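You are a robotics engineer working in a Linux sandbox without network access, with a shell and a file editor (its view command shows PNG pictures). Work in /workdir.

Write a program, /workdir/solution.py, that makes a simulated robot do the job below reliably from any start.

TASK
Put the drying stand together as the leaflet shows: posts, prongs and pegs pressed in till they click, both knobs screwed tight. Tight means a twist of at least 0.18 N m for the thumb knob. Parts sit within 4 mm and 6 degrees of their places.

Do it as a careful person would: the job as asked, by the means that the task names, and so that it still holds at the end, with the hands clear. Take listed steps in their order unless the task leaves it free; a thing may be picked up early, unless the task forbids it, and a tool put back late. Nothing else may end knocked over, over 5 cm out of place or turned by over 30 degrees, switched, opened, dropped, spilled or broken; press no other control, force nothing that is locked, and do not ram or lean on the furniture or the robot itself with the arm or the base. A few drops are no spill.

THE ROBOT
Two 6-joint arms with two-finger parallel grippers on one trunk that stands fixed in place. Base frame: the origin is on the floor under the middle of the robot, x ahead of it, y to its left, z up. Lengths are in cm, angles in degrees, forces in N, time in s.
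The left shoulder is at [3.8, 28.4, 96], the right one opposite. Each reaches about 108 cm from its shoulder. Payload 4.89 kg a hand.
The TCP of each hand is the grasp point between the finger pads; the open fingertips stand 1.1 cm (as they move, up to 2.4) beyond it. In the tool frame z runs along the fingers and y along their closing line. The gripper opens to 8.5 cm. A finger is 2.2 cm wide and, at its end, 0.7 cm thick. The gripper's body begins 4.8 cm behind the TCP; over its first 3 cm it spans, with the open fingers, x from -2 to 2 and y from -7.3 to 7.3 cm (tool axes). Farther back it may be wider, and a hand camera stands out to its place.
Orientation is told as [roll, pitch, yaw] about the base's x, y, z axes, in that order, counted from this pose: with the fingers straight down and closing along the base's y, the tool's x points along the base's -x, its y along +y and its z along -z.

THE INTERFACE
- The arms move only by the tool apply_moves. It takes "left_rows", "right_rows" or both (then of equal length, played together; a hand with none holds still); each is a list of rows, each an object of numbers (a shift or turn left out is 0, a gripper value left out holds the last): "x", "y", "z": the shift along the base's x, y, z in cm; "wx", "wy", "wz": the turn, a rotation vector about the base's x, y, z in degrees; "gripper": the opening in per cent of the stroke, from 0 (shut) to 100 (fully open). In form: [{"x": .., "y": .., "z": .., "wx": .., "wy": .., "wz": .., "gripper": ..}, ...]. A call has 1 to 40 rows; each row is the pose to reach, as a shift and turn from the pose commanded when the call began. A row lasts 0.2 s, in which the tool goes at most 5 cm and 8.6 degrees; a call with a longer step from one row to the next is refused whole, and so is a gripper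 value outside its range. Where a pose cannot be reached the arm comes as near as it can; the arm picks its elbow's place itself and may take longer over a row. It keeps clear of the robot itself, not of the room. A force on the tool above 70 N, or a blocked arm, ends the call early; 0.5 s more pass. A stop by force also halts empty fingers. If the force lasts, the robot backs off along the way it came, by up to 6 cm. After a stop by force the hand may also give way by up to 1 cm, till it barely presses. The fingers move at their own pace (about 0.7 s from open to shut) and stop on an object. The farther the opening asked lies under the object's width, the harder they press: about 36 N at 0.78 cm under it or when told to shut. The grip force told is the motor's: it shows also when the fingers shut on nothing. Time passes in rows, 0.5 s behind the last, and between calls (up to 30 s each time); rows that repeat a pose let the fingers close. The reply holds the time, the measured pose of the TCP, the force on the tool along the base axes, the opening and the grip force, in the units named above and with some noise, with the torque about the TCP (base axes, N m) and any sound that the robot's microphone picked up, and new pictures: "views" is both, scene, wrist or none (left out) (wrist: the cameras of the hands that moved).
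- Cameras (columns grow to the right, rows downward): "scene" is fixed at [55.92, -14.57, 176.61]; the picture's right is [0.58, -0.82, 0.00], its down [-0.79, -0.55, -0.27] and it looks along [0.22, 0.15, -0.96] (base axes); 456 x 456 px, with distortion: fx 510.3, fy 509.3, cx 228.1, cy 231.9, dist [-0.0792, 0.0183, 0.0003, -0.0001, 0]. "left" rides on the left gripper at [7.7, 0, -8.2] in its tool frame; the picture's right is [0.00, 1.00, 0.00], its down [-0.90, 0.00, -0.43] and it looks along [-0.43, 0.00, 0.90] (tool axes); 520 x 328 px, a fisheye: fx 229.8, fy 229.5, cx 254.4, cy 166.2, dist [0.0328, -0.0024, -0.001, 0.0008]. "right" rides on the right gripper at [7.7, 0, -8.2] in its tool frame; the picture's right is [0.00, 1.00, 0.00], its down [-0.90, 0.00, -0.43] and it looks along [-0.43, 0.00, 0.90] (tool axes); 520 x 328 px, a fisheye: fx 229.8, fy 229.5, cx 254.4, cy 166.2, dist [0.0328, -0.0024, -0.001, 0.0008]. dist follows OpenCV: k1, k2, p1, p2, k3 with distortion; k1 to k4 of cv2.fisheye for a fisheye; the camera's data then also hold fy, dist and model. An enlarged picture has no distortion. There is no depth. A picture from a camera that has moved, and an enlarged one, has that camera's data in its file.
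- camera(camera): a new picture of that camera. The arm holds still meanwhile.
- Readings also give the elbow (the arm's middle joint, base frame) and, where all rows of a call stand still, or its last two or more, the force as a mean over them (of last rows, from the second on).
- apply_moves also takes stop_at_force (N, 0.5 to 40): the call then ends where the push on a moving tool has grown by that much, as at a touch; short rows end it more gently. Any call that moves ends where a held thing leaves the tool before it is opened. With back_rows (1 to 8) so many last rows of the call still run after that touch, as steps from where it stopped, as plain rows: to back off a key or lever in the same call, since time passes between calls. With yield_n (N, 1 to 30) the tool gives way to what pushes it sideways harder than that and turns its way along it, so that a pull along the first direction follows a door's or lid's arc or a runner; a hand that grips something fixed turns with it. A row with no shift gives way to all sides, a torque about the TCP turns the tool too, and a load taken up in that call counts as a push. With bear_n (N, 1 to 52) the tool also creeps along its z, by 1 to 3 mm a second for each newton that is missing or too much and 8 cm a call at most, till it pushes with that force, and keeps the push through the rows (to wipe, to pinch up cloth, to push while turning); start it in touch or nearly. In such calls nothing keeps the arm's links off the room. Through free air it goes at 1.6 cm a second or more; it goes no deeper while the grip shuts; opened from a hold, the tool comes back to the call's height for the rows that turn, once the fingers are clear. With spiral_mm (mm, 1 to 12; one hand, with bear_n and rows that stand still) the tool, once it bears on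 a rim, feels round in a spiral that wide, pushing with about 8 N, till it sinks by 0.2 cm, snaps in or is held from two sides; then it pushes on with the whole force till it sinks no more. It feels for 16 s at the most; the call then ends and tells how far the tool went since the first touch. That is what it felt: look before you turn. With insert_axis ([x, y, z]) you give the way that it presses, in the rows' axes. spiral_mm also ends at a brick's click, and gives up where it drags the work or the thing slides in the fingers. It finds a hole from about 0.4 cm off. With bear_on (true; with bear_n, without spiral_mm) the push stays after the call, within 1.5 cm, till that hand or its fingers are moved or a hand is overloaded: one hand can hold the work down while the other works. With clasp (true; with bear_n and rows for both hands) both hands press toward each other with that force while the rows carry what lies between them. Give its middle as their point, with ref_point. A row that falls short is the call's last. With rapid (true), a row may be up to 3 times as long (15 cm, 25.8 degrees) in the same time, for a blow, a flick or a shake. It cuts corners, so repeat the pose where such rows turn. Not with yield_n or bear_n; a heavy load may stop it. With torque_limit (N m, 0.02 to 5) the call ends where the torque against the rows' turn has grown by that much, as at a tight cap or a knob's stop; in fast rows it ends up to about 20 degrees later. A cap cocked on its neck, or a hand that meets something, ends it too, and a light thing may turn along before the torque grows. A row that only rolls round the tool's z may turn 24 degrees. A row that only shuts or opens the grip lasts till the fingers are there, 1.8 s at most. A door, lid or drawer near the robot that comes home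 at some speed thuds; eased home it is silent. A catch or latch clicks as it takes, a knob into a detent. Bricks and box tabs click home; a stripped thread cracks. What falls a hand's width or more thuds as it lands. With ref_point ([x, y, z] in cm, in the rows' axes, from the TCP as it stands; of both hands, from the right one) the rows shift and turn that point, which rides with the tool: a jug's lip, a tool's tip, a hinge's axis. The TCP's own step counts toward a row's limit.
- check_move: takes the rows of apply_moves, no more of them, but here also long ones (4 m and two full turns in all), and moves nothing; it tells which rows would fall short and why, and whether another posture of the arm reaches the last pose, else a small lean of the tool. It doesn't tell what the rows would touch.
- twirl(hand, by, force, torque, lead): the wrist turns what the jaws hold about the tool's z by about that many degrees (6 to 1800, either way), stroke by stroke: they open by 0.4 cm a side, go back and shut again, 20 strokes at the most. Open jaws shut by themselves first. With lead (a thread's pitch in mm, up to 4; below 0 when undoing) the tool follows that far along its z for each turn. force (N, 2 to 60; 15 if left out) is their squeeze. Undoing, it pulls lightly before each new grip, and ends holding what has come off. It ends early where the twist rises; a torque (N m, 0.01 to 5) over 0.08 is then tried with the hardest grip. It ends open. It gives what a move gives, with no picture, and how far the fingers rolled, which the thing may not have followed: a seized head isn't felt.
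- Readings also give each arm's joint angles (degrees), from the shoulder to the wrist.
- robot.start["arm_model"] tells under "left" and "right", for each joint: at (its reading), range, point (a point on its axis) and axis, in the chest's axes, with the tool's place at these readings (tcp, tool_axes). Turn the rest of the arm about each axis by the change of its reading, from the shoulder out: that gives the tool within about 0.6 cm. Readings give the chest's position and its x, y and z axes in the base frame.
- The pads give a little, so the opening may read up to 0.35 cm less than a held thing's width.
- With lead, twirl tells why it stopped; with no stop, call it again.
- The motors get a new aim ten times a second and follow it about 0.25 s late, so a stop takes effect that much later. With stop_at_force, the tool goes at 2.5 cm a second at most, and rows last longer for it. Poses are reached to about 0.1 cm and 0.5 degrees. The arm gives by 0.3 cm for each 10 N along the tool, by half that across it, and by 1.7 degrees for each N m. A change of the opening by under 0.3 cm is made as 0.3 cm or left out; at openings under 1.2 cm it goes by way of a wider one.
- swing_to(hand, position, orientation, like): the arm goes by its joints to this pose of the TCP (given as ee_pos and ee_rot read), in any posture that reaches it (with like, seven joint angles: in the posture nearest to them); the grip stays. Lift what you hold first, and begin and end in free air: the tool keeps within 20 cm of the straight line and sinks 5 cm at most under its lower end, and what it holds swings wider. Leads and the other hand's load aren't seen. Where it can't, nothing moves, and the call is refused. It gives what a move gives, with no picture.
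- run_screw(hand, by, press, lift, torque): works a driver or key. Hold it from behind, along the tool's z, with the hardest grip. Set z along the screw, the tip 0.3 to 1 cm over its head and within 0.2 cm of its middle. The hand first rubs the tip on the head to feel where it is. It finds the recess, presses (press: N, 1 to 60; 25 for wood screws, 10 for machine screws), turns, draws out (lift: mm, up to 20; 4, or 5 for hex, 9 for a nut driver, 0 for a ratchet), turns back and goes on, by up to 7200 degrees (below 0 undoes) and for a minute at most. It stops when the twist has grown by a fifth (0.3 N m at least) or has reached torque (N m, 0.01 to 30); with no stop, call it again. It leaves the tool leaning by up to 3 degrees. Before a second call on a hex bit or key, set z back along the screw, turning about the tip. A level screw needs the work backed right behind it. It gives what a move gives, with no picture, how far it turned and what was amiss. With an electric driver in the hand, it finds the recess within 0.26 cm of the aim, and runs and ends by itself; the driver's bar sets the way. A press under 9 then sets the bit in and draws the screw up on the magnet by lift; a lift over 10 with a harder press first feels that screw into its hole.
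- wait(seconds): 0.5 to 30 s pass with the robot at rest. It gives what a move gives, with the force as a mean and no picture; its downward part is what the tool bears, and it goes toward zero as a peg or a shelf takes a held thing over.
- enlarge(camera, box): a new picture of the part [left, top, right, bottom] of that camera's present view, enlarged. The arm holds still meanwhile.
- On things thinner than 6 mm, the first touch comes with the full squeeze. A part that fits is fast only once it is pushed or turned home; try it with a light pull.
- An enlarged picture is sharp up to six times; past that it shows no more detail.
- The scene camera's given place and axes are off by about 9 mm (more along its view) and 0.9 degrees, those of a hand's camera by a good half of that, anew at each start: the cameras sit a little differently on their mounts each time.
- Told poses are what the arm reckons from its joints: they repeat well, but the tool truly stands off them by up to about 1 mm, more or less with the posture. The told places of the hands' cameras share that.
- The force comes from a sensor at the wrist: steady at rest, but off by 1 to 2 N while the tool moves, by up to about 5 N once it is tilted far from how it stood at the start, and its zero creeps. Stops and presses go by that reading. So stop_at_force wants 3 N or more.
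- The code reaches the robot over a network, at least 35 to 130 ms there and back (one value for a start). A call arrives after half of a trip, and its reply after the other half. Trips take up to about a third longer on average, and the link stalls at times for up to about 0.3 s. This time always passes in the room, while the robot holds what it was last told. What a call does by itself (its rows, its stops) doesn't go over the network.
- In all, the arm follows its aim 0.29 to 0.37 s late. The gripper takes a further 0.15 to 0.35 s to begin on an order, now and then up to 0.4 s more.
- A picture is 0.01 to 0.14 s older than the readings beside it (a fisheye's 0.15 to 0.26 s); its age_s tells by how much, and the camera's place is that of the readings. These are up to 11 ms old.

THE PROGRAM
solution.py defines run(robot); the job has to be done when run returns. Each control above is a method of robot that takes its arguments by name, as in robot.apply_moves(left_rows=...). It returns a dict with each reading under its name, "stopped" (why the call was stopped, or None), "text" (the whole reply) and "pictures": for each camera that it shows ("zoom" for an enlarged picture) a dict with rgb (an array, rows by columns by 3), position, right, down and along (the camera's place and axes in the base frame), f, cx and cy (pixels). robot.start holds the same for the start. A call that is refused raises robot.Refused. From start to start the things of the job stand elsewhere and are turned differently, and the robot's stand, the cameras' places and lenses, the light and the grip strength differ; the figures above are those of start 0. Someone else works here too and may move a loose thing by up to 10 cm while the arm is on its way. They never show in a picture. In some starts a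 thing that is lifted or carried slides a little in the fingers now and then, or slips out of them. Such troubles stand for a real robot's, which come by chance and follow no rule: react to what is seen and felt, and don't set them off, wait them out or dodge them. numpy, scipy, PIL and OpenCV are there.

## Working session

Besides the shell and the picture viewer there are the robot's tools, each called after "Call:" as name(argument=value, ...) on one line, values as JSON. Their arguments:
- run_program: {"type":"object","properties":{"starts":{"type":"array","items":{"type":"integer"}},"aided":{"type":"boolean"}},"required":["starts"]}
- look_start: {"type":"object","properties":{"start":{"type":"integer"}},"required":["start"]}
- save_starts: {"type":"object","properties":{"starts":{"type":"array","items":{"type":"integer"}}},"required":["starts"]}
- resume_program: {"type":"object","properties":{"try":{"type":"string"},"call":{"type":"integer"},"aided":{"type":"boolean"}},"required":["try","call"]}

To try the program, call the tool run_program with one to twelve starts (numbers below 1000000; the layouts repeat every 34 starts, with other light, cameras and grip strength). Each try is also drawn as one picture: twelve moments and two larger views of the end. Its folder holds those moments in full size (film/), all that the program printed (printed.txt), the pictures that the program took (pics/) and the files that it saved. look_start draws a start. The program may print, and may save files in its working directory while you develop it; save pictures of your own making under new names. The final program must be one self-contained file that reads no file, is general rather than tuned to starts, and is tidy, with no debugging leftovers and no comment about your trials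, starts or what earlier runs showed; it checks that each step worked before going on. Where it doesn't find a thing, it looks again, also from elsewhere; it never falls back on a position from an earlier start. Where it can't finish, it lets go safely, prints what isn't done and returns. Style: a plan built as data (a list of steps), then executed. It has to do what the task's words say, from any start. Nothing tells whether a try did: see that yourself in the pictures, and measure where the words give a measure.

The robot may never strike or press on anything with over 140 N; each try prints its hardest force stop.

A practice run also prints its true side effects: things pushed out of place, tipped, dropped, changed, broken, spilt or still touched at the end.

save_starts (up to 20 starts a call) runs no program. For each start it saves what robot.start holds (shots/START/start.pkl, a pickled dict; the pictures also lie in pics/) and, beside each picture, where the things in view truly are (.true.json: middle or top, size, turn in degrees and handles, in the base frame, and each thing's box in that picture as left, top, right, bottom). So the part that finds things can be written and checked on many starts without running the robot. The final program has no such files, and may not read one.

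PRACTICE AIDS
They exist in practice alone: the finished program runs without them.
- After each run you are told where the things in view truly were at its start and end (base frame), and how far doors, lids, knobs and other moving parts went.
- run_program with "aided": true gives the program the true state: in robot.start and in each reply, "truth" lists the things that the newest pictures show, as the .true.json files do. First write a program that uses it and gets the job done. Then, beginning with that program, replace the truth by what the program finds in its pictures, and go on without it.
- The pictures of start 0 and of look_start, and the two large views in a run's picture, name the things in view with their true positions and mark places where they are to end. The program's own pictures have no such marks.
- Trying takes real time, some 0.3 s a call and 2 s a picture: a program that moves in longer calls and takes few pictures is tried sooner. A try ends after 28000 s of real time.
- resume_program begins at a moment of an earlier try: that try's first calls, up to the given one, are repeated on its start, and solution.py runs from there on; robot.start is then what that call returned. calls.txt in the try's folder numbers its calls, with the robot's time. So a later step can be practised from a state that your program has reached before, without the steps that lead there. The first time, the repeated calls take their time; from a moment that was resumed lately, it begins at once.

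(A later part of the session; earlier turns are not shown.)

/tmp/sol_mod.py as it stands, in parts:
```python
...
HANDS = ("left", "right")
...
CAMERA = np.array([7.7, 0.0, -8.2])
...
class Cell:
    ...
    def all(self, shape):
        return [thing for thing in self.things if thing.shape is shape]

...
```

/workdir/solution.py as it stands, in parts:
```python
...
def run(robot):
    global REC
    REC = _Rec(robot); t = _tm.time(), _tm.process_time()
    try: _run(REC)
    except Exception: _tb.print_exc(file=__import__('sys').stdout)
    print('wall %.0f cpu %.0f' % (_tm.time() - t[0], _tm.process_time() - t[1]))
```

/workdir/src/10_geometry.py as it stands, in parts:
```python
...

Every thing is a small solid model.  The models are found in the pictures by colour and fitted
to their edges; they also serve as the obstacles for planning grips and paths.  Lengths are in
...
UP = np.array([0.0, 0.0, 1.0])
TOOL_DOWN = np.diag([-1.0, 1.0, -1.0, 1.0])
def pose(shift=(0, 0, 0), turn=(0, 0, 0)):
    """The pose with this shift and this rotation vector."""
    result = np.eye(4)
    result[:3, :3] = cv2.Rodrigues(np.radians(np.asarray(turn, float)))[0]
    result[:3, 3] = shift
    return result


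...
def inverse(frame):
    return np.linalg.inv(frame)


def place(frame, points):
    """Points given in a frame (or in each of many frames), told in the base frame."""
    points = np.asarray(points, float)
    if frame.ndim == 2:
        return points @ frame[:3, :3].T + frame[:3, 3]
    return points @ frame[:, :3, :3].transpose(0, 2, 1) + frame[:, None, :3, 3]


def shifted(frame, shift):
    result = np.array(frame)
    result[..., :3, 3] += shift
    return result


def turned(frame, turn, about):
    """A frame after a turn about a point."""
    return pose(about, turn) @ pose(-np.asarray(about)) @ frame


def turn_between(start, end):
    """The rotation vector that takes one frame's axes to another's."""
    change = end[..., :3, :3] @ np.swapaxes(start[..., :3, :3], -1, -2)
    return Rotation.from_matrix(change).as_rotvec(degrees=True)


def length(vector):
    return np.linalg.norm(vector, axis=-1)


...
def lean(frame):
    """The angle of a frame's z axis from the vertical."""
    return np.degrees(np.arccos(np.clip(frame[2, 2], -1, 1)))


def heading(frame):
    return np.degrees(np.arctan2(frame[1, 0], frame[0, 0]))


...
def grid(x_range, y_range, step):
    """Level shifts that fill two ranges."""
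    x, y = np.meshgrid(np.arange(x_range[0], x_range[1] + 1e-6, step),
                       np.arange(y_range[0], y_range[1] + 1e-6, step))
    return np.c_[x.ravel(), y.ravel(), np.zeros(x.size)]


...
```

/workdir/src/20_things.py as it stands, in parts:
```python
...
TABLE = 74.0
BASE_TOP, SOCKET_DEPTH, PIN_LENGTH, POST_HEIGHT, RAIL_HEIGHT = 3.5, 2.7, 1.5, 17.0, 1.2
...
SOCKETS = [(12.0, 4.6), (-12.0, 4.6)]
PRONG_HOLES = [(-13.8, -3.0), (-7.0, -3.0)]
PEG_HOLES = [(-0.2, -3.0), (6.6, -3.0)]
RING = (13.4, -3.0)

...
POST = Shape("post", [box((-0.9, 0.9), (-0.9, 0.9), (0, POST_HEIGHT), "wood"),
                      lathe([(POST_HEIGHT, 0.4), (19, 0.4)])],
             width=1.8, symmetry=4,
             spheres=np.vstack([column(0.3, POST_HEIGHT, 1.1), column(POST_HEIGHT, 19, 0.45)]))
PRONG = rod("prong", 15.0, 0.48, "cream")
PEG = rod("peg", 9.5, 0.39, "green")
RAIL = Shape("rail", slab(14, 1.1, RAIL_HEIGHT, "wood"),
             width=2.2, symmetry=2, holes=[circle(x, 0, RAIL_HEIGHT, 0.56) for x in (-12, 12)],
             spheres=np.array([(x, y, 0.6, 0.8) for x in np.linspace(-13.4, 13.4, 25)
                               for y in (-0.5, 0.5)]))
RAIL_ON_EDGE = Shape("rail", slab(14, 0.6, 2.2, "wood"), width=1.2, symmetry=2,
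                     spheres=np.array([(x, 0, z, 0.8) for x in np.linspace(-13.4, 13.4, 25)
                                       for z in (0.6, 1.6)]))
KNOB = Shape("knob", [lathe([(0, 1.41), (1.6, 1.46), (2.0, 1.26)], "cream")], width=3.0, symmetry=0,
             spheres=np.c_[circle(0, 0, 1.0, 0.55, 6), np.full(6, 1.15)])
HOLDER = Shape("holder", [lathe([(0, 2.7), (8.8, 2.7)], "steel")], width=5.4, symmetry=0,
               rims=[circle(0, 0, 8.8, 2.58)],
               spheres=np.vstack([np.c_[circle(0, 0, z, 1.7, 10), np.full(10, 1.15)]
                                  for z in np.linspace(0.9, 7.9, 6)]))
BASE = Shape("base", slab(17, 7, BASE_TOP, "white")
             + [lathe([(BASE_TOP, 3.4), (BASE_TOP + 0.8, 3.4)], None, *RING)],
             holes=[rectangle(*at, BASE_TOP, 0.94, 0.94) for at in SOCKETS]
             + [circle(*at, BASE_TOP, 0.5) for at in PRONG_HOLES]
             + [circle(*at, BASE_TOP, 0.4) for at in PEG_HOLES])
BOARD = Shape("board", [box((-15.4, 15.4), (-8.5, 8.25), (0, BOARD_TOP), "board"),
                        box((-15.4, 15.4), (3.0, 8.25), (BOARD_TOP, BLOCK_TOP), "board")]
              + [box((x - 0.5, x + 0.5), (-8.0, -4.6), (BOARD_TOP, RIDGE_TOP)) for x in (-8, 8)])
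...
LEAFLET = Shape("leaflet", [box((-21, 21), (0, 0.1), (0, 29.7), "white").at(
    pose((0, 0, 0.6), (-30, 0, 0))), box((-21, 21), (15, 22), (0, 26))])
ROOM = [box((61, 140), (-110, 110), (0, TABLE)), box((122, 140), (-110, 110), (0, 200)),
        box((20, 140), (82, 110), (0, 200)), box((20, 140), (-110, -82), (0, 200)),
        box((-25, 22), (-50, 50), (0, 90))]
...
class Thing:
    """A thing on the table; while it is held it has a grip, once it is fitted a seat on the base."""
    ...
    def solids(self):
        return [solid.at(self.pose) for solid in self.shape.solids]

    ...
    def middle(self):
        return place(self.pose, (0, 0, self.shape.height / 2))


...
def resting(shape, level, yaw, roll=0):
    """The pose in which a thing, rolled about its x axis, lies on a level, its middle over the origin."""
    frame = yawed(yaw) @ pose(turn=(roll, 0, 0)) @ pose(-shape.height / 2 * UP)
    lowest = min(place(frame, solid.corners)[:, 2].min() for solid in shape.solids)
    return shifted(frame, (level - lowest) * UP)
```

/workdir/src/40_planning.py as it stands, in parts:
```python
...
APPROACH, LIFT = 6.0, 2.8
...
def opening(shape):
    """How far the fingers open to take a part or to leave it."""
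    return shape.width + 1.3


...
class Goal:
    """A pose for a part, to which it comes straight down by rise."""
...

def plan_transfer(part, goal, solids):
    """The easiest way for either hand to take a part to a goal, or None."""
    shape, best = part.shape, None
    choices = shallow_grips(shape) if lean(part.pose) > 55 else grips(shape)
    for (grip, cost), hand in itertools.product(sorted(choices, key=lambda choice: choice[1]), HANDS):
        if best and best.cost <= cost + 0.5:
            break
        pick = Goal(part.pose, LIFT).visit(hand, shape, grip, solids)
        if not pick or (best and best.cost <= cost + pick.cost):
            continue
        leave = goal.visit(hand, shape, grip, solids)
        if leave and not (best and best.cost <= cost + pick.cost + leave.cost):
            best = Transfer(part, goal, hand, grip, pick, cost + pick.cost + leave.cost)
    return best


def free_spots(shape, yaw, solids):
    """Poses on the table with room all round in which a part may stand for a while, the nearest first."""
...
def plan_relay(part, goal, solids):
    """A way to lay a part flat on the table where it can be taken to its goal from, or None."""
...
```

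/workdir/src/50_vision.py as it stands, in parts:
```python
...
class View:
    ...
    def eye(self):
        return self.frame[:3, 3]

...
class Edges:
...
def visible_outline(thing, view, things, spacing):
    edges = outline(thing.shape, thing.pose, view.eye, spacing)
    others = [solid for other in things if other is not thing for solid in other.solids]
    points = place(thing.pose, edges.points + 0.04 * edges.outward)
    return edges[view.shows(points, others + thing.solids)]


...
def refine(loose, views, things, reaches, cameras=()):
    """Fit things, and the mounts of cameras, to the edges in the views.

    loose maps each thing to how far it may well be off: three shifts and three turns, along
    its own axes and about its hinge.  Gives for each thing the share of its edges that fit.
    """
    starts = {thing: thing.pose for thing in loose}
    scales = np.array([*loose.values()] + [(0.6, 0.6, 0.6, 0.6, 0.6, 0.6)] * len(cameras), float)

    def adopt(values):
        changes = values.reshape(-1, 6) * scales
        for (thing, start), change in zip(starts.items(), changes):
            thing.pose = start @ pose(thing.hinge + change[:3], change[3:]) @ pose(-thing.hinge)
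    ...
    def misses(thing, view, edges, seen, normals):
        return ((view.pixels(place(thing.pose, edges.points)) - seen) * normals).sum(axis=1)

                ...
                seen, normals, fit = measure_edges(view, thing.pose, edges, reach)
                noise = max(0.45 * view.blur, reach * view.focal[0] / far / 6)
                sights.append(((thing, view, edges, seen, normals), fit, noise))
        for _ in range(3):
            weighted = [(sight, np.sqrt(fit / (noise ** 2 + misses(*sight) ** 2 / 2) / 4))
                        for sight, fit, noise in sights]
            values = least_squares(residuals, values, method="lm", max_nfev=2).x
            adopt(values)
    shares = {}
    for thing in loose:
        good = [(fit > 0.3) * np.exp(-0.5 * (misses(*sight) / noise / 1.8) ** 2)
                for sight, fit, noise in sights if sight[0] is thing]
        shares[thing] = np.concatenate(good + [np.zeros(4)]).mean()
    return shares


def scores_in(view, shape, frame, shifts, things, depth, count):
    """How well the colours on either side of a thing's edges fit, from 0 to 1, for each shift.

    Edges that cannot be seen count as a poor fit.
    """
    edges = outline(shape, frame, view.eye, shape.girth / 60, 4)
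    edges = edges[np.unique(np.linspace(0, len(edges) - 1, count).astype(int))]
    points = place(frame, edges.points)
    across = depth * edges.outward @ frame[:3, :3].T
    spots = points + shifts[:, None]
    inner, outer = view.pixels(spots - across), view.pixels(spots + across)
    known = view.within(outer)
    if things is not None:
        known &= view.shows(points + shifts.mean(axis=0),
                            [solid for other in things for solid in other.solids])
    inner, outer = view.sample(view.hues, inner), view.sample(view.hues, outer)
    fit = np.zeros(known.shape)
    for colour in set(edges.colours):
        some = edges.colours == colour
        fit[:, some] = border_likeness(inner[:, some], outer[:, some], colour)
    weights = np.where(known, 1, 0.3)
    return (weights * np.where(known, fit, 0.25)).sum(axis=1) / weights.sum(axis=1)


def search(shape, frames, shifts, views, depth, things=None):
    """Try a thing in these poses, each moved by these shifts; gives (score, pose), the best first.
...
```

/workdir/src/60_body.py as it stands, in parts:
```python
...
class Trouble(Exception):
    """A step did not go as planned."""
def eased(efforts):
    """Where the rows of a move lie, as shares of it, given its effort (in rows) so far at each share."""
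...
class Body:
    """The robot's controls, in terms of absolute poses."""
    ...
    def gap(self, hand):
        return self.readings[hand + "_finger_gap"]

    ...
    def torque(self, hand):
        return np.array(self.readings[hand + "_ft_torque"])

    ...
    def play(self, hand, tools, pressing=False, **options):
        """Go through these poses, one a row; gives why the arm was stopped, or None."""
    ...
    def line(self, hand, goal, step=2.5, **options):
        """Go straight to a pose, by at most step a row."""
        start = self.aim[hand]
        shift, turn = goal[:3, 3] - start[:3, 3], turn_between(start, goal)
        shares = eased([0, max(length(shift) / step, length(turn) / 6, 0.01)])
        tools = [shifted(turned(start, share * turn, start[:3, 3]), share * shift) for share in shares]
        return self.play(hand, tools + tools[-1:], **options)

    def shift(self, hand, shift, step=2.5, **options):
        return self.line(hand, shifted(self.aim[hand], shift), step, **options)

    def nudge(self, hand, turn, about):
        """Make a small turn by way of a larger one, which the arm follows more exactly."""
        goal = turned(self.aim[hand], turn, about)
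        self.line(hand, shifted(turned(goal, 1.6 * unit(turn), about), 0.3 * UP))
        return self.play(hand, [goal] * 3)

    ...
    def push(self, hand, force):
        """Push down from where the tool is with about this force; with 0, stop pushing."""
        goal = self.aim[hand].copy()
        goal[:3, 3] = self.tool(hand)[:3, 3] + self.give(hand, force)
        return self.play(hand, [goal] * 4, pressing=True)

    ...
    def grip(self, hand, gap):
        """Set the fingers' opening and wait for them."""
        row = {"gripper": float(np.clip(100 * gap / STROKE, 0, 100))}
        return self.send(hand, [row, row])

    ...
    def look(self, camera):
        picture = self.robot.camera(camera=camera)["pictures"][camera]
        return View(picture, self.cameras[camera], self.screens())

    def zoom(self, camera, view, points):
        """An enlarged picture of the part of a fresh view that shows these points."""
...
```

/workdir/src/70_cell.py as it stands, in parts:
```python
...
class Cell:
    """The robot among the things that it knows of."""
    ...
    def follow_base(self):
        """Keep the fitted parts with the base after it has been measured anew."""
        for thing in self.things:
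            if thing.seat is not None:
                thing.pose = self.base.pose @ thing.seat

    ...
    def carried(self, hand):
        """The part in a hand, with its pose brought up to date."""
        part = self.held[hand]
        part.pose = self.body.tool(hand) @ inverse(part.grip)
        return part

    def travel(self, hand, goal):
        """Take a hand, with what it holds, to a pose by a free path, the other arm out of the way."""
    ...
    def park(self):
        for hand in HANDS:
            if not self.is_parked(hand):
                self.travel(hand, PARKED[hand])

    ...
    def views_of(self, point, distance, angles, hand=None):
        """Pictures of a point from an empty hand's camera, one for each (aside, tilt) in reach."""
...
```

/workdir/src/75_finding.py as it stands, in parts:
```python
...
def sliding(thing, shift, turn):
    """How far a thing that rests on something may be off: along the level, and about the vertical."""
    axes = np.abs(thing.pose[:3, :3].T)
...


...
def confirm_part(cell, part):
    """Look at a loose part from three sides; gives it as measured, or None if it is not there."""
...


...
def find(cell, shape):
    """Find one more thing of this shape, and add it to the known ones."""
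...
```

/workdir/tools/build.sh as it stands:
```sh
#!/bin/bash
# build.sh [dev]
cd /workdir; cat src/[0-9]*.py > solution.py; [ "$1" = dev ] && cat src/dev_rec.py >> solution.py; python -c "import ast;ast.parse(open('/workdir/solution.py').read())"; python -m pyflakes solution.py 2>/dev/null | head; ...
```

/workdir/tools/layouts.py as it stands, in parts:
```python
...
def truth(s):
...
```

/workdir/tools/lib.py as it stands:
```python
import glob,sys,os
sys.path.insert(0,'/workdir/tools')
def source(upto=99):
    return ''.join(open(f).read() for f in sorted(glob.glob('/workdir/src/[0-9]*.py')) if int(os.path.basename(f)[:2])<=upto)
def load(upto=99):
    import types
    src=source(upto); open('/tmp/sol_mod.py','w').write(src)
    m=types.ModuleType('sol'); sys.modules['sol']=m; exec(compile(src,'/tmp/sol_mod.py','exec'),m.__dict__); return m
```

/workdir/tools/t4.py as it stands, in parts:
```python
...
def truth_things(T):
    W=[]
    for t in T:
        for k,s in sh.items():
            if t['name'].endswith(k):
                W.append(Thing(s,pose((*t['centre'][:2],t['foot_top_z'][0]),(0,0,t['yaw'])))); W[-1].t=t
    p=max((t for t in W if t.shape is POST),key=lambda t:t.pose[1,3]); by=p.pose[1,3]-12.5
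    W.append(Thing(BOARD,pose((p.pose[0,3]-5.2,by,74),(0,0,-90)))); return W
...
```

```bash
cd /workdir; cat > tools/ed.py <<'E'
def sub(path, old, new):
    path='/workdir/src/'+path; s=open(path).read(); assert s.count(old)==1,(path,s.count(old),old); open(path,'w').write(s.replace(old,new))
def between(path,a,b,new):
    path='/workdir/src/'+path; s=open(path).read(); i=s.index(a); j=s.index(b,i) if b else len(s); open(path,'w').write(s[:i]+new+s[j:])
E
PYTHONPATH=tools python - <<'E'
from ed import *
between('50_vision.py','    shares = {}','def scores_in','''    tallies = {thing: {} for thing in loose}
    for sight, fit, noise in sights:
        good, colours = (fit > 0.3) * np.exp(-0.5 * (misses(*sight) / noise / 1.8) ** 2), sight[2].colours
        for colour in set(colours):
            tallies[sight[0]].setdefault(colour, []).extend(good[colours == colour])
    return {thing: np.mean([np.mean(good) for good in kinds.values() if len(good) > 8] or [0.0])
            for thing, kinds in tallies.items()}


''')
sub('50_vision.py',"Gives for each thing the share of its edges that fit.","Gives for each thing the share of its edges that fit, as\n    a mean over their colours.")
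E
cat > src/80_handling.py <<'E'


# ---------------------------------------------------------------------------- taking and leaving

TOUCH = 4.0
INVENTORY = [(BASE, 1), (BOARD, 1), (LEAFLET, 1), (RAIL, 1), (HOLDER, 1), (KNOB, 2),
             (POST, 2), (PRONG, 2), (PEG, 2)]


def take_stock(cell):
    """Find every thing whose place is not known."""
    for shape, count in INVENTORY:
        while len(cell.all(shape)) < count:
            find(cell, shape)


def forget(cell, *things):
    """Give up the places of things that are no longer there."""
    cell.things = [thing for thing in cell.things if thing not in things]
    cell.scene = None


def is_loose(thing):
    return thing.shape.width and thing.seat is None and thing.grip is None


def is_gone(thing, view, things):
    """Whether a view shows the place of a thing well, and the thing is not in it."""
    in_sight = len(visible_outline(thing, view, things, thing.shape.girth / 60))
    return in_sight > 30 and refine({thing: FIXED}, [view], things, (0.5,))[thing] < 0.2


def holds(cell, hand):
    """Whether the fingers are still shut on their part."""
    return abs(cell.body.gap(hand) + 0.1 - cell.held[hand].shape.width) < 0.4


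def let_go(cell, hand, away):
    """Open the fingers and draw them off the part."""
    part = cell.carried(hand)
    cell.body.push(hand, 0)
    cell.body.grip(hand, opening(part.shape))
    cell.held.pop(hand).grip = None
    cell.body.shift(hand, away, step=0.5, stop_at_force=15)
    return part


def take(cell, transfer):
    """Pick a part up, after a last look at it and its neighbours."""
    body, hand, part, visit = cell.body, transfer.hand, transfer.part, transfer.pick
    if body.gap(hand) > opening(part.shape) + 0.2:
        body.grip(hand, opening(part.shape))
    cell.travel(hand, shifted(visit.tool, visit.away))
    body.grip(hand, opening(part.shape))
    view = body.look(hand)
    part.pose = visit.tool @ inverse(transfer.grip)
    gone = [thing for thing in cell.things if is_loose(thing) and length(thing.middle - part.middle) < 18
            and is_gone(thing, view, cell.things)]
    turn = 1.5 if part.shape.name == "rail" else 0.1
    if refine({part: sliding(part, 0.3, turn)}, [view], cell.things, FINE)[part] < 0.4:
        gone.append(part)
    if gone:
        forget(cell, *gone)
        raise Trouble(f"the {gone[0].shape.name} is not where it was")
    tool = part.pose @ transfer.grip
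    body.line(hand, shifted(tool, 0.7 * visit.away))
    if body.line(hand, tool, step=0.45, stop_at_force=7):
        body.line(hand, shifted(tool, visit.away))
        forget(cell, part)
        raise Trouble(f"the hand met something on its way to the {part.shape.name}")
    body.grip(hand, part.shape.width - 0.6 if part.shape is HOLDER else 0)
    part.grip, cell.held[hand] = transfer.grip, part
    if not holds(cell, hand):
        forget(cell, let_go(cell, hand, visit.away))
        raise Trouble(f"the fingers missed the {part.shape.name}")
    stopped = body.shift(hand, LIFT * UP, step=0.4, stop_at_force=15)
    if stopped:
        raise Trouble(stopped)
    refit_load(cell, hand, [body.look(hand)])


def refit_load(cell, hand, views):
    """Measure how a part lies in the fingers, where it may have slid or swung."""
    if not holds(cell, hand):
        raise Trouble("the part has slipped out of the fingers")
    part, tool = cell.carried(hand), cell.body.tool(hand)
    expected, hinge = part.pose, place(part.pose, part.hinge)
    reaches = (0.3, 0.15, 0.1) if len(views) == 1 else (0.3, 0.15, 0.08, 0.05)
    share = refine({part: (0.08, 0.08, 0.04, 0.2, 0.6, 0.3)}, views, cell.things, reaches)[part]
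    slid = Thing(part.shape, expected, part.grip)
    frames = [turned(expected, turn * tool[:3, 1], hinge) for turn in np.arange(-30, 31, 2.5)]
    shifts = grid((-2, 2), (-2, 2), 0.25)[:, :2] @ expected[:3, [0, 2]].T
    slid.pose = search(part.shape, frames, shifts, views, 0.2, cell.things[:0])[0][1]
    others = [thing for thing in cell.things if thing is not part]
    if refine({slid: (0.5, 0.08, 0.5, 0.2, 6, 0.3)}, views, others, reaches)[slid] > share + 0.12:
        part.pose = slid.pose
    part.grip = inverse(part.pose) @ tool


def hover(cell, hand, goal):
    """Bring the held part over its goal and measure it there; gives the visit, and its views."""
    body, part = cell.body, cell.held[hand]
    for _ in range(3):
        planned = part.grip
        visit = goal.visit(hand, part.shape, planned, cell.solids())
        if not visit:
            raise Trouble(f"the {part.shape.name} cannot be brought to its place with this grip")
        cell.travel(hand, shifted(visit.tool, goal.rise * UP))
        wide, frame = body.look(hand), visit.tool @ inverse(planned)
        focus = place(cell.carried(hand).pose, (-12 * (part.shape.name == "rail"), 0, 0))
        corners = np.array(list(itertools.product((-1, 1), (-1, 1), (-1.4, 0.8))))
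        views = [wide, body.zoom(hand, wide, focus + corners * (*[0.7 + part.shape.width / 2] * 2, 2))]
        refit_load(cell, hand, views)
        if length(turn_between(planned, part.grip)) < 3 and length((planned - part.grip)[:3, 3]) < 0.6:
            return visit, frame, views
    raise Trouble(f"the {part.shape.name} keeps sliding in the fingers")


def square_up(cell, hand, frame):
    """Turn the held part about its foot till it stands as the frame does."""
    for _ in range(3):
        part = cell.carried(hand)
        turn = turn_between(part.pose, frame)
        if not part.shape.symmetry:
            turn -= (turn @ frame[:3, 2]) * frame[:3, 2]
        if length(turn) < (0.15 if part.shape is RAIL else 0.5):
            return
        cell.body.nudge(hand, turn, part.pose[:3, 3])


def come_down(cell, hand, point, height, depth):
    """Bring the held part's foot to a height over a point, then lower it till it touches.

    Gives how high over the point the foot has ended.
    """
    for more in (0.9, 0.4):
        cell.body.shift(hand, point + (height + more) * UP - cell.carried(hand).pose[:3, 3],
                        step=0.5, stop_at_force=2 * TOUCH)
    above = cell.carried(hand).pose[2, 3] - point[2]
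    cell.body.shift(hand, -(above + depth) * UP, step=0.13, stop_at_force=TOUCH)
    if not holds(cell, hand):
        raise Trouble("the part has slipped out of the fingers")
    return cell.carried(hand).pose[2, 3] - point[2]


def set_down(cell, hand, goal):
    """Lay the held part on the table, and measure it there."""
    visit, frame, _ = hover(cell, hand, goal)
    square_up(cell, hand, frame)
    come_down(cell, hand, frame[:3, 3], 0.2, 0.8)
    part = let_go(cell, hand, visit.away)
    forget(cell, part)
    shape = RAIL if part.shape is RAIL_ON_EDGE else part.shape
    flat = shifted(resting(shape, TABLE, heading(part.pose)), part.middle * (1, 1, 0))
    cell.things += confirm_part(cell, Thing(shape, flat)) or []


def fetch(cell, shape, goal):
    """Get a part into a hand that can take it to the goal, if need be by way of the table."""
    for _ in range(4):
        take_stock(cell)
        parts = [part for part in cell.all(shape) if is_loose(part)]
        ready = [part for part in parts
                 if part.shape is shape and not (shape is KNOB and lean(part.pose) > 6)]
        direct = [plan_transfer(part, goal, cell.solids(part)) for part in ready]
        if any(direct):
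            transfer = min(filter(None, direct), key=lambda way: way.cost)
            take(cell, transfer)
            return transfer.hand
        relay = next(filter(None, (plan_relay(part, goal, cell.solids(part)) for part in parts)), None)
        if not relay:
            forget(cell, *parts)
            break
        take(cell, relay)
        set_down(cell, relay.hand, relay.goal)
    raise Trouble(f"no way to take the {shape.name} to its place")
E
cat > src/85_fitting.py <<'E'


# ---------------------------------------------------------------------------- fitting the parts

TRIAL_OFFSETS = [(0, 0), (0, 0), (1, 0), (-1, 0), (0, 1), (0, -1), (2, 0), (-2, 0)]
PRESSES = (9, 14, 19, 23, 26, 28, 28)
PITCH, LANDING, FREE_TURNS, MOST_TURNS = 0.125, 0.8, 4.8, 9
TIGHT, HOLD_DOWN = 0.24, 14


def line_up(cell, hand, step):
    """Hover over a step's seat and measure the base from there; gives the visit and the part's goal."""
    base = cell.base
    visit, frame, (wide, close) = hover(cell, hand, step.goal(base))
    seat = inverse(base.pose) @ frame
    if refine({base: sliding(base, 0.2, 0.3)}, [wide], cell.things, FINE)[base] < 0.3:
        forget(cell, base)
        raise Trouble("the base is not where it was")
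    if step.shape in (POST, PRONG, PEG):
        refine({base: sliding(base, 0.1, 0.005)}, [close], cell.things, (0.15, 0.08, 0.05))
    cell.follow_base()
    square_up(cell, hand, base.pose @ seat)
    return visit, base.pose @ seat


def correct_by_touch(cell, hand, excess):
    """Move the held part's model along the camera's line of sight, down by what a touch has shown."""
    part, tool = cell.carried(hand), cell.body.tool(hand)
    sight = part.pose[:3, 3] - place(tool, CAMERA)
    part.grip = inverse(shifted(part.pose, -excess * sight / sight[2])) @ tool


def enter(cell, hand, step, play):
    """Lower the held part past the rim of its seat, trying round about by steps of play."""
    visit, frame = line_up(cell, hand, step)
    for trial, offset in enumerate(TRIAL_OFFSETS):
        height = come_down(cell, hand, place(frame, (*(play * np.array(offset)), 0)), step.rim, 0.3)
        if height < step.rim - 0.5:
            return visit, frame
        if trial == 0 and step.shape in (POST, PRONG, PEG):
            correct_by_touch(cell, hand, height - step.rim)
    cell.body.shift(hand, 2 * UP)
    raise Trouble(f"the {step.shape.name} does not go in")


def is_fast(cell, hand):
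    """Whether the held part resists a light pull."""
    body = cell.body
    body.push(hand, 0)
    before = body.force(hand)[2]
    body.push(hand, -7)
    pull = before - body.force(hand)[2]
    body.push(hand, 0)
    return pull > 3


def press(cell, hand):
    """Press ever harder on the held part; tells whether it has clicked."""
    body = cell.body
    body.heard, start = "", body.tool(hand)[2, 3]
    for force in PRESSES:
        body.push(hand, force)
        if "snap" in body.heard or body.tool(hand)[2, 3] < start - 1.6:
            break
    return "snap" in body.heard


def press_in(cell, hand, step):
    """Put a post, prong or peg into its hole and press it till it clicks."""
    cell.body.heard = ""
    visit, _ = enter(cell, hand, step, 0.045)
    if not ("snap" in cell.body.heard or press(cell, hand) or is_fast(cell, hand)):
        cell.body.shift(hand, (step.rim + 2) * UP, step=0.4, stop_at_force=12)
        raise Trouble(f"the {step.shape.name} does not click")
    return let_go(cell, hand, visit.away)


def put_on(cell, hand, step):
    """Lay the rail over the studs, or stand the holder in its ring."""
    visit, frame = enter(cell, hand, step, 0.1)
    refit_load(cell, hand, [cell.body.look(hand)])
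    part = cell.carried(hand)
    if lean(part.pose) > 2.5 or abs(part.pose[2, 3] - frame[2, 3]) > 0.45:
        cell.body.shift(hand, (step.rim + 1.5) * UP, step=0.4, stop_at_force=12)
        raise Trouble(f"the {step.shape.name} has caught on one side")
    return let_go(cell, hand, visit.away)


def stroke(body, hand, axis, angle, rate, **options):
    """Turn a hand about a knob's axis: clockwise down the thread, or back; gives how far it got."""
    start = body.aim[hand]
    tools = [shifted(turned(start, -turn * UP, axis), -max(turn, 0) * PITCH / 360 * UP)
             for turn in angle * eased([0, abs(angle) / rate])]
    if body.play(hand, tools + tools[-1:], pressing=True, **options):
        return (180 - turn_between(start, body.aim[hand])[2] - angle / 2) % 360 - 180 + angle / 2
    return angle


def twist(body, hand, axis):
    """The torque on a hand about an upright axis."""
    return (body.torque(hand) + np.cross(body.tool(hand)[:3, 3] - axis, body.force(hand)) / 100)[2]


def tighten(body, hand, axis, sweep, idle):
    """Turn a knob slowly, holding its post down; gives how far it went and whether it is tight."""
    body.push(hand, HOLD_DOWN)
    gone = 0.0
    for _ in range(12):
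        missing = TIGHT - (twist(body, hand, axis) - idle)
        if missing <= 0 or sweep - gone < 2:
            break
        gone += stroke(body, hand, axis, min(sweep - gone, 70), 2.2, torque_limit=max(missing, 0.03))
    is_tight = twist(body, hand, axis) - idle >= TIGHT
    if is_tight:
        gone += stroke(body, hand, axis, -1.0, 1)
    body.push(hand, 0)
    return gone, is_tight


def screw_on(cell, hand, step):
    """Set a knob on its stud and turn it, stroke by stroke, till it is tight."""
    body = cell.body
    visit, frame = line_up(cell, hand, step)
    axis, idle = frame[:3, 3], twist(body, hand, frame[:3, 3])
    if abs(come_down(cell, hand, axis, LANDING, -0.2) - LANDING) > 0.4:
        body.shift(hand, 2 * UP)
        raise Trouble("the knob has not landed on its stud")
    body.heard, total, is_tight, is_free = "", 0.0, False, True
    while not is_tight and total < 360 * MOST_TURNS:
        if total:
            body.grip(hand, 0)
        if is_free and total + visit.sweep < 360 * FREE_TURNS:
            gone = stroke(body, hand, axis, visit.sweep, 8, torque_limit=0.2)
            is_free = gone == visit.sweep
        else:
            gone, is_tight = tighten(body, hand, axis, visit.sweep, idle)
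        if not total and not is_fast(cell, hand):
            body.shift(hand, 2 * UP)
            raise Trouble("the knob has not caught its thread")
        if is_tight and "pop" in body.heard:
            press(cell, hand)
            body.push(hand, 0)
        total += max(gone, 20)
        body.grip(hand, opening(KNOB))
        stroke(body, hand, axis, -gone, 8)
    knob = let_go(cell, hand, visit.away)
    if not is_tight:
        forget(cell, knob)
        raise Trouble("the knob does not get tight")
    return knob


def sits(cell, part, views):
    """Whether these views show a part in its seat."""
    seen = Thing(part.shape, cell.base.pose @ part.seat)
    others = [thing for thing in cell.things if thing is not part]
    share = refine({seen: (0.2, 0.2, 0.2, 2, 2, 2)}, views, others, FINE)[seen]
    return share > 0.35 and length(seen.middle - part.middle) < 0.4 and lean(seen.pose) < 6
E
cat > src/90_plan.py <<'E'


# ---------------------------------------------------------------------------- the job

TRIES = 6


@dataclass
class Step:
    """One part to fit: its place and its foot's height on the base, and how high it meets a rim."""
    name: str
    shape: Shape
    spot: tuple
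    height: float
    rim: float
    fit: object

    @property
    def seat(self):
        return pose((*self.spot, self.height))

    def goal(self, base):
        above = 1.6 if self.shape in (RAIL, HOLDER) else 2.3
        return Goal(base.pose @ self.seat, self.rim + above, is_screwed=self.shape is KNOB)


def make_plan():
    """The leaflet's steps, in its order."""
    post_foot, pin_foot = BASE_TOP - SOCKET_DEPTH, BASE_TOP - PIN_LENGTH
    rail_foot = post_foot + POST_HEIGHT
    stages = [(POST, SOCKETS, post_foot, SOCKET_DEPTH, press_in),
              (RAIL, [np.mean(SOCKETS, axis=0)], rail_foot, RAIL_HEIGHT + LANDING, put_on),
              (KNOB, SOCKETS, rail_foot + RAIL_HEIGHT, LANDING, screw_on),
              (PRONG, PRONG_HOLES, pin_foot, PIN_LENGTH, press_in),
              (PEG, PEG_HOLES, pin_foot, PIN_LENGTH, press_in),
              (HOLDER, [RING], BASE_TOP, RING_HEIGHT, put_on)]
    return [Step(f"{shape.name} {number}" if len(spots) > 1 else shape.name, shape, spot, *rest)
            for shape, spots, *rest in stages for number, spot in enumerate(spots, 1)]


def attempt(cell, step):
    """Fit one part, and see that it sits."""
    take_stock(cell)
    cell.follow_base()
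    hand = next(iter(cell.held), None) or fetch(cell, step.shape, step.goal(cell.base))
    part = step.fit(cell, hand, step)
    part.seat = step.seat
    cell.follow_base()
    if not (sits(cell, part, [cell.body.look(hand)])
            or sits(cell, part, cell.views_of(part.middle, 22, AROUND))):
        forget(cell, part)
        raise Trouble(f"the {part.shape.name} does not sit in its place")


def recover(cell):
    """After a trouble, write off a part that has left the fingers."""
    for hand in list(cell.held):
        cell.body.push(hand, 0)
        if not holds(cell, hand):
            forget(cell, cell.held.pop(hand))


def carry_out(cell, step):
    """Attempt a step till it works; gives the last trouble if it never does."""
    for _ in range(TRIES):
        try:
            return attempt(cell, step)
        except Trouble as trouble:
            last = trouble
            recover(cell)
    return last


def clear_away(cell):
    """Put down what a hand still holds, and take both hands out of the way."""
    for hand, part in list(cell.held.items()):
        roll = 90 * (part.shape in (POST, PRONG, PEG))
        for spot in itertools.islice(free_spots(RAIL, 90, cell.solids()[len(ROOM):]), 8):
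            goal = Goal(shifted(resting(part.shape, TABLE + roll / 70, 0, roll), spot[:3, 3] * (1, 1, 0)), LIFT)
            visit = goal.visit(hand, part.shape, part.grip, cell.solids())
            if visit:
                cell.travel(hand, shifted(visit.tool, LIFT * UP))
                cell.body.line(hand, visit.tool, step=0.2, stop_at_force=TOUCH)
                let_go(cell, hand, visit.away)
                break
    cell.park()


def run(robot):
    cell, plan = Cell(robot), make_plan()
    for hand in HANDS:
        cell.body.grip(hand, opening(POST))
    for index, step in enumerate(plan):
        trouble = carry_out(cell, step)
        if trouble:
            print(f"Not done: {', '.join(left.name for left in plan[index:])} ({trouble}).")
            break
    else:
        print("The drying stand is put together.")
    try:
        clear_away(cell)
    except Trouble as trouble:
        print(f"The hands could not be cleared away: {trouble}.")
E
sed -i 's/^RING = (13.4, -3.0)/RING, RING_HEIGHT = (13.4, -3.0), 0.8/; s/(BASE_TOP + 0.8, 3.4)/(BASE_TOP + RING_HEIGHT, 3.4)/' src/20_things.py
cat > src/dev_rec.py <<'E'


# ---- development recorder
import pickle as _pk, time as _tm, traceback as _tb, sys as _sys
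class _Rec:
    def __init__(s, robot):
        s._r = robot; s.start = robot.start; s.Refused = robot.Refused; s.n = -1; s.t = 0; s.truth = []
        s._put('start', {}, robot.start)
    def _put(s, name, k, r):
        r = dict(r); r['pictures'] = {c: {**p, 'rgb': cv2.imencode('.jpg', p['rgb'], [1, 98, cv2.IMWRITE_JPEG_SAMPLING_FACTOR, cv2.IMWRITE_JPEG_SAMPLING_FACTOR_444])[1]} for c, p in (r.get('pictures') or {}).items()}
        with open('rec.pkl', 'wb' if name == 'start' else 'ab') as f: _pk.dump((name, k, r), f)
        s.n += 1; s.t = r.get('time', s.t); s.truth = r.get('truth') if r['pictures'] else s.truth
        if r.get('heard') or (r.get('stopped') and 'as was asked' not in r['stopped']): L('!!', r.get('heard'), r.get('stopped'))
    def __getattr__(s, name):
        def call(**k):
            r = getattr(s._r, name)(**k); s._put(name, k, r); return r
        return call
def _f(x):
    if isinstance(x, Thing): return '%s(%.2f,%.2f,%.2f y%.1f t%.1f)' % (x.shape.name, *x.pose[:3, 3], heading(x.pose), lean(x.pose))
    if isinstance(x, (np.ndarray, list, tuple)): return '[' + ' '.join(map(_f, x)) + ']'
    if isinstance(x, (float, np.floating)): return '%.2f' % x
    return str(x)
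def L(*a):
    with open('log.txt', 'a') as f: f.write('%d t%.0f ' % (REC.n, REC.t) + ' '.join(map(_f, a)) + '\n')
def _true(t):
    c = [o for o in REC.truth or [] if o['name'].endswith(t.shape.name)]
    if not c: return ''
    o = min(c, key=lambda o: length(t.middle[:2] - o['centre'][:2])); return 'T%s z%.1f y%d t%d' % (o['centre'], o['foot_top_z'][0], o['yaw'], o['tilt'])
def _wrap(name, after=None, before=None):
    f = globals()[name]
    def g(*a, **k):
        x = before and before(*a, **k); r = f(*a, **k)
        if after: after(r, x, *a, **k)
        return r
    globals()[name] = g
def _snap(cell, tag):
    st = dict(things=[(next(k for k, v in globals().items() if v is t.shape), t.pose, t.grip, t.seat) for t in cell.things], held={h: cell.things.index(p) for h, p in cell.held.items() if p in cell.things},
              cams={k: (c.mount, c.grey) for k, c in cell.body.cameras.items()}, aim=dict(cell.body.aim), n=REC.n, tag=tag)
    with open('state.pkl', 'ab') as f: _pk.dump(st, f)
_SH = []
_wrap('refine', lambda r, x, *a, **k: _SH.extend(r.values()))
_wrap('attempt', None, lambda cell, step: (L('==', step.name), _snap(cell, step.name)))
_wrap('find', lambda r, x, cell, shape: L('found', r, _true(r), 'q', _SH[-5:]))
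_wrap('measure', lambda r, x, part, *a: L(' measure', part, '->', r))
_wrap('plan_transfer', lambda r, t, part, *a: L(' plan', part.shape.name, r and (r.hand, r.cost, 'tilt', lean(r.grip @ TOOL_DOWN), r.grip[:3, 3]), '%.1fs' % (_tm.process_time() - t)), lambda *a: _tm.process_time())
_wrap('is_gone', lambda r, n, t, *a: len(_SH) > n and _SH[-1] < .4 and L('  gone?', t.shape.name, _SH[-1]), lambda *a: len(_SH))
_wrap('refit_load', lambda r, g, cell, h, v: L('  load', 'hoverq', g[1], 'q', _SH[-2:], 'dfoot', (inverse(g[0] @ inverse(cell.held[h].grip)) )[:3, 3], 'rot', turn_between(np.eye(4), inverse(g[0] @ inverse(cell.held[h].grip))) , cell.held[h], _true(cell.held[h]), 'gap', cell.body.gap(h)), lambda cell, h, v: (_snap(cell, 'load'), (cell.held[h].grip, _SH[-1]))[1])
_wrap('line_up', lambda r, x, cell, h, step: L('  lined', 'q', _SH[-2:], cell.base, 'sweep', r[0].sweep, 'turn', turn_between(cell.carried(h).pose, r[1])))
_wrap('come_down', lambda r, x, cell, h, p, height, d: L('  down', 'rim', height, '->', r, 'lat', (cell.carried(h).pose[:3, 3] - p)[:2], 'F', cell.body.force(h), 'T', cell.body.torque(h)))
_wrap('stroke', lambda r, x, b, h, axis, angle, *a, **k: angle > 0 and L('   stroke', angle, r, 'z', b.tool(h)[2, 3], 'F', b.force(h), 'tw', twist(b, h, axis), 'gap', b.gap(h)))
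_wrap('is_fast', lambda r, x, *a: L('  fast', r))
_wrap('sits', lambda r, x, cell, part, v: L('  sits', r, _SH[-1], _true(part)))
_push = Body.push
def _p(s, h, force):
    r = _push(s, h, force)
    if force: L('   push', force, 'z', s.tool(h)[2, 3], 'F', s.force(h))
    return r
Body.push = _p
_ti = Trouble.__init__
def _t(s, *a): _ti(s, *a); L('TROUBLE', *a); _TR.append('%d:%s' % (REC.t, a[0][:50]))
Trouble.__init__ = _t; _TR = []
_run = run
def run(robot):
    global REC
    REC = _Rec(robot); t = _tm.time(), _tm.process_time()
    try: _run(REC)
    except Exception: L(_tb.format_exc()); print(_tb.format_exc()[-400:])
    print(_TR[:8], 'wall %.0f cpu %.0f' % (_tm.time() - t[0], _tm.process_time() - t[1]))
E
tools/build.sh dev; df -h /workdir | tail -1; du -sh runs
cat > tools/reach.py <<'E'
from lib import *; from layouts import truth,start
import time
S=load(90); globals().update({k:v for k,v in S.__dict__.items() if k[:2]!="__"})
def world(s):
    W=[]
    sh={'base':BASE,'rail':RAIL,'holder':HOLDER,'post':POST,'knob':KNOB,'prong':PRONG,'peg':PEG}
    for t in truth(s):
        for k,v in sh.items():
            if t['name'].endswith(k):
                c=t['centre']; z=t['foot_top_z'][0]
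                if t['tilt']>60: v=RAIL_ON_EDGE
                elif t['tilt']: z=max(z,75 if v is RAIL else 74.8)
                W.append(Thing(v,pose((c[0],c[1],z),(0,0,t['yaw']))))
    p=max((t for t in W if t.shape is POST),key=lambda t:t.pose[1,3])
    by=p.pose[1,3]-12.5
    W.append(Thing(BOARD,pose((p.pose[0,3]-5.2,by,74),(0,0,-90))))
    W.append(Thing(LEAFLET,pose((101,by+20,74),(0,0,-80))))
    return W
if __name__=='__main__':
  for s in map(int,sys.argv[1:]):
    W=world(s); B=[t for t in W if t.shape is BASE][0]; out=[]; t0=time.time()
    for step in make_plan():
        goal=step.goal(B); sol=lambda p:ROOM+[x for t in W if t is not p for x in t.solids]
        parts=[t for t in W if t.shape.name==step.shape.name and t.seat is None]
        ways=[w for w in (plan_transfer(p,goal,sol(p)) for p in parts if p.shape is step.shape) if w]; tag=''
        if not ways: ways=[w for w in (plan_relay(p,goal,sol(p)) for p in parts) if w]; tag='RELAY'
        if ways:
            w=min(ways,key=lambda w:w.cost); part=w.part; v=w.goal.visit(w.hand,part.shape,w.grip,sol(part))
            out.append('%s%s:%s%d(%.1f)%s'%(tag,step.name[:2],w.hand[0],round(lean(w.grip@TOOL_DOWN)),w.cost,v.sweep or ''))
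        else: out.append(step.name+':**NONE**'); part=parts[0]
        part.pose=goal.frame; part.seat=step.seat; part.shape=step.shape
    print(s,' '.join(out),'%.0fs'%(time.time()-t0),flush=True)
E
(python tools/reach.py 0 2 4 6 8 10 12 14 16 18 20 22 > /tmp/a & python tools/reach.py 1 3 5 7 9 11 13 15 17 19 21 23 > /tmp/b; wait; cat /tmp/a /tmp/b)
```

```text
1932 solution.py
/dev/vda        252G  1.9G   80G   3% /
436M	runs
0 po:r22(1.5) po:l31(0.9) ra:l0(0.7) kn:l0(2.7)270 kn:l22(3.1)240 pr:l31(0.2) pr:l39(0.5) pe:r22(0.2) pe:r22(0.1) ho:l22(0.1) 2s
2 po:l31(1.6) po:r12(0.8) ra:l0(0.8) kn:l12(3.5)170 kn:l22(3.6)270 pr:r22(0.2) pr:r22(0.1) pe:r31(0.9) pe:r31(0.2) ho:l22(0.5) 3s
4 po:l12(0.9) po:l22(0.7) ra:l0(1.6) kn:l0(2.8)270 kn:l12(3.1)270 pr:l12(0.3) pr:l22(0.2) pe:l22(0.7) pe:l31(0.9) ho:l12(0.6) 2s
6 po:l22(1.2) po:l22(0.6) ra:l0(0.8) kn:l12(3.4)160 kn:l0(2.4)270 pr:l22(0.2) pr:r22(0.1) pe:l39(1.3) pe:r46(2.3) ho:l22(0.4) 2s
8 po:l22(1.2) po:l22(0.7) ra:l12(2.2) kn:l31(4.1)180 kn:l31(4.0)210 pr:l22(0.1) pr:l31(0.2) pe:r31(0.3) pe:r22(0.1) ho:l22(0.0) 2s
10 po:r31(1.7) po:l39(1.4) ra:l22(3.0) kn:l31(5.4)110 RELAYkn:r0(1.0) pr:r46(1.9) pr:r39(0.5) pe:r22(0.2) pe:r22(0.1) ho:l22(0.0) 3s
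12 po:l22(0.9) po:l12(0.7) ra:l0(1.5) kn:l12(3.2)270 kn:l46(4.8)190 pr:l22(0.1) pr:l22(0.1) pe:l31(0.2) pe:r22(0.1) ho:l22(0.0) 2s
14 po:l12(1.0) po:l22(0.6) ra:l0(0.8) kn:l0(2.3)270 kn:l12(2.8)270 pr:l22(0.1) pr:l22(0.1) pe:r31(0.3) pe:l22(0.1) ho:l22(0.1) 2s
16 po:l22(1.3) po:l22(0.6) ra:l0(1.0) kn:l0(2.4)270 kn:l0(2.4)270 pr:l22(0.1) pr:l31(0.2) pe:r22(0.2) pe:r22(0.1) ho:l22(0.0) 2s
18 po:l22(1.2) po:l22(0.7) ra:l0(1.0) kn:l0(2.4)270 kn:l31(4.3)270 pr:l22(0.6) pr:l31(0.9) pe:l39(1.4) pe:l46(2.5) ho:l12(0.6) 3s
20 po:l22(1.3) po:l22(0.6) ra:l0(1.2) kn:l12(3.4)160 kn:l12(3.6)270 pr:l22(0.1) pr:l31(0.2) pe:r31(0.3) pe:r22(0.1) ho:l22(0.1) 2s
22 po:l31(1.9) po:r12(0.8) ra:r12(1.4) kn:l39(4.7)140 kn:r0(2.4)270 pr:r22(0.2) pr:r22(0.1) pe:r12(0.5) pe:r22(0.1) ho:r31(0.2) 2s
1 po:r31(1.5) po:l22(0.6) ra:l0(1.0) kn:l0(2.8)270 kn:l22(3.4)240 pr:l31(0.2) pr:r31(0.8) pe:r22(0.2) pe:r22(0.1) ho:l22(0.1) 2s
3 po:l22(1.0) po:l22(0.7) ra:l0(0.9) kn:l0(2.4)270 kn:l0(2.3)270 pr:l22(0.1) pr:l22(0.1) pe:l31(0.2) pe:r22(0.1) ho:l22(0.0) 2s
5 po:r22(1.2) po:l22(0.7) ra:l0(0.8) kn:l0(2.3)270 kn:l12(3.9)150 pr:l22(0.2) pr:l31(0.2) pe:l39(0.6) pe:l46(1.6) ho:l22(0.4) 3s
7 po:r12(1.0) po:l39(1.4) ra:r0(1.0) kn:r0(2.1)270 kn:r46(6.4)90 pr:l39(0.5) pr:r39(1.8) pe:r31(0.8) pe:r22(0.5) ho:l22(0.3) 2s
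9 po:l22(1.3) po:l22(0.6) ra:l0(0.7) kn:l12(3.0)270 kn:l22(4.7)270 pr:l22(0.1) pr:l31(0.2) pe:r22(0.2) pe:r22(0.1) ho:l22(0.0) 2s
11 po:r22(1.2) po:l31(0.8) ra:l24(2.5) kn:l12(3.6)160 kn:l39(4.6)200 pr:l39(0.5) pr:r31(0.2) pe:r22(0.2) pe:r22(0.1) ho:l22(0.1) 2s
13 po:l22(1.2) po:l22(0.7) RELAYra:r22(3.5) kn:l22(3.3)270 kn:l24(5.8)270 pr:l22(0.1) pr:l31(0.2) pe:r22(0.5) pe:r22(0.1) ho:l22(0.0) 4s
15 po:r31(1.8) po:l39(1.4) ra:l36(5.2) kn:l46(5.1)130 RELAYkn:r46(4.6) pr:l53(2.0) pr:r39(0.6) pe:r22(0.2) pe:r22(0.1) ho:l22(0.1) 3s
17 po:l12(0.9) po:l12(0.7) ra:l0(1.5) kn:l12(2.8)270 kn:l22(3.4)270 pr:l12(0.3) pr:l22(0.2) pe:l22(0.6) pe:l31(0.9) ho:l12(0.5) 2s
19 po:l22(1.1) po:l22(0.6) ra:l0(0.9) kn:l0(2.4)270 kn:l22(3.3)270 pr:l22(0.1) pr:l22(0.1) pe:r31(0.2) pe:r22(0.1) ho:l22(0.0) 2s
21 po:l22(1.0) po:l22(0.7) ra:l0(0.8) kn:l0(2.6)270 kn:l0(2.4)270 pr:l22(0.1) pr:l22(0.1) pe:l31(0.2) pe:r31(0.2) ho:l22(0.0) 2s
23 po:l22(1.3) po:l22(0.6) ra:l0(0.7) kn:l12(3.1)190 kn:l22(3.3)260 pr:l22(0.1) pr:l31(0.2) pe:r22(0.2) pe:r22(0.1) ho:l22(0.0) 2s
```

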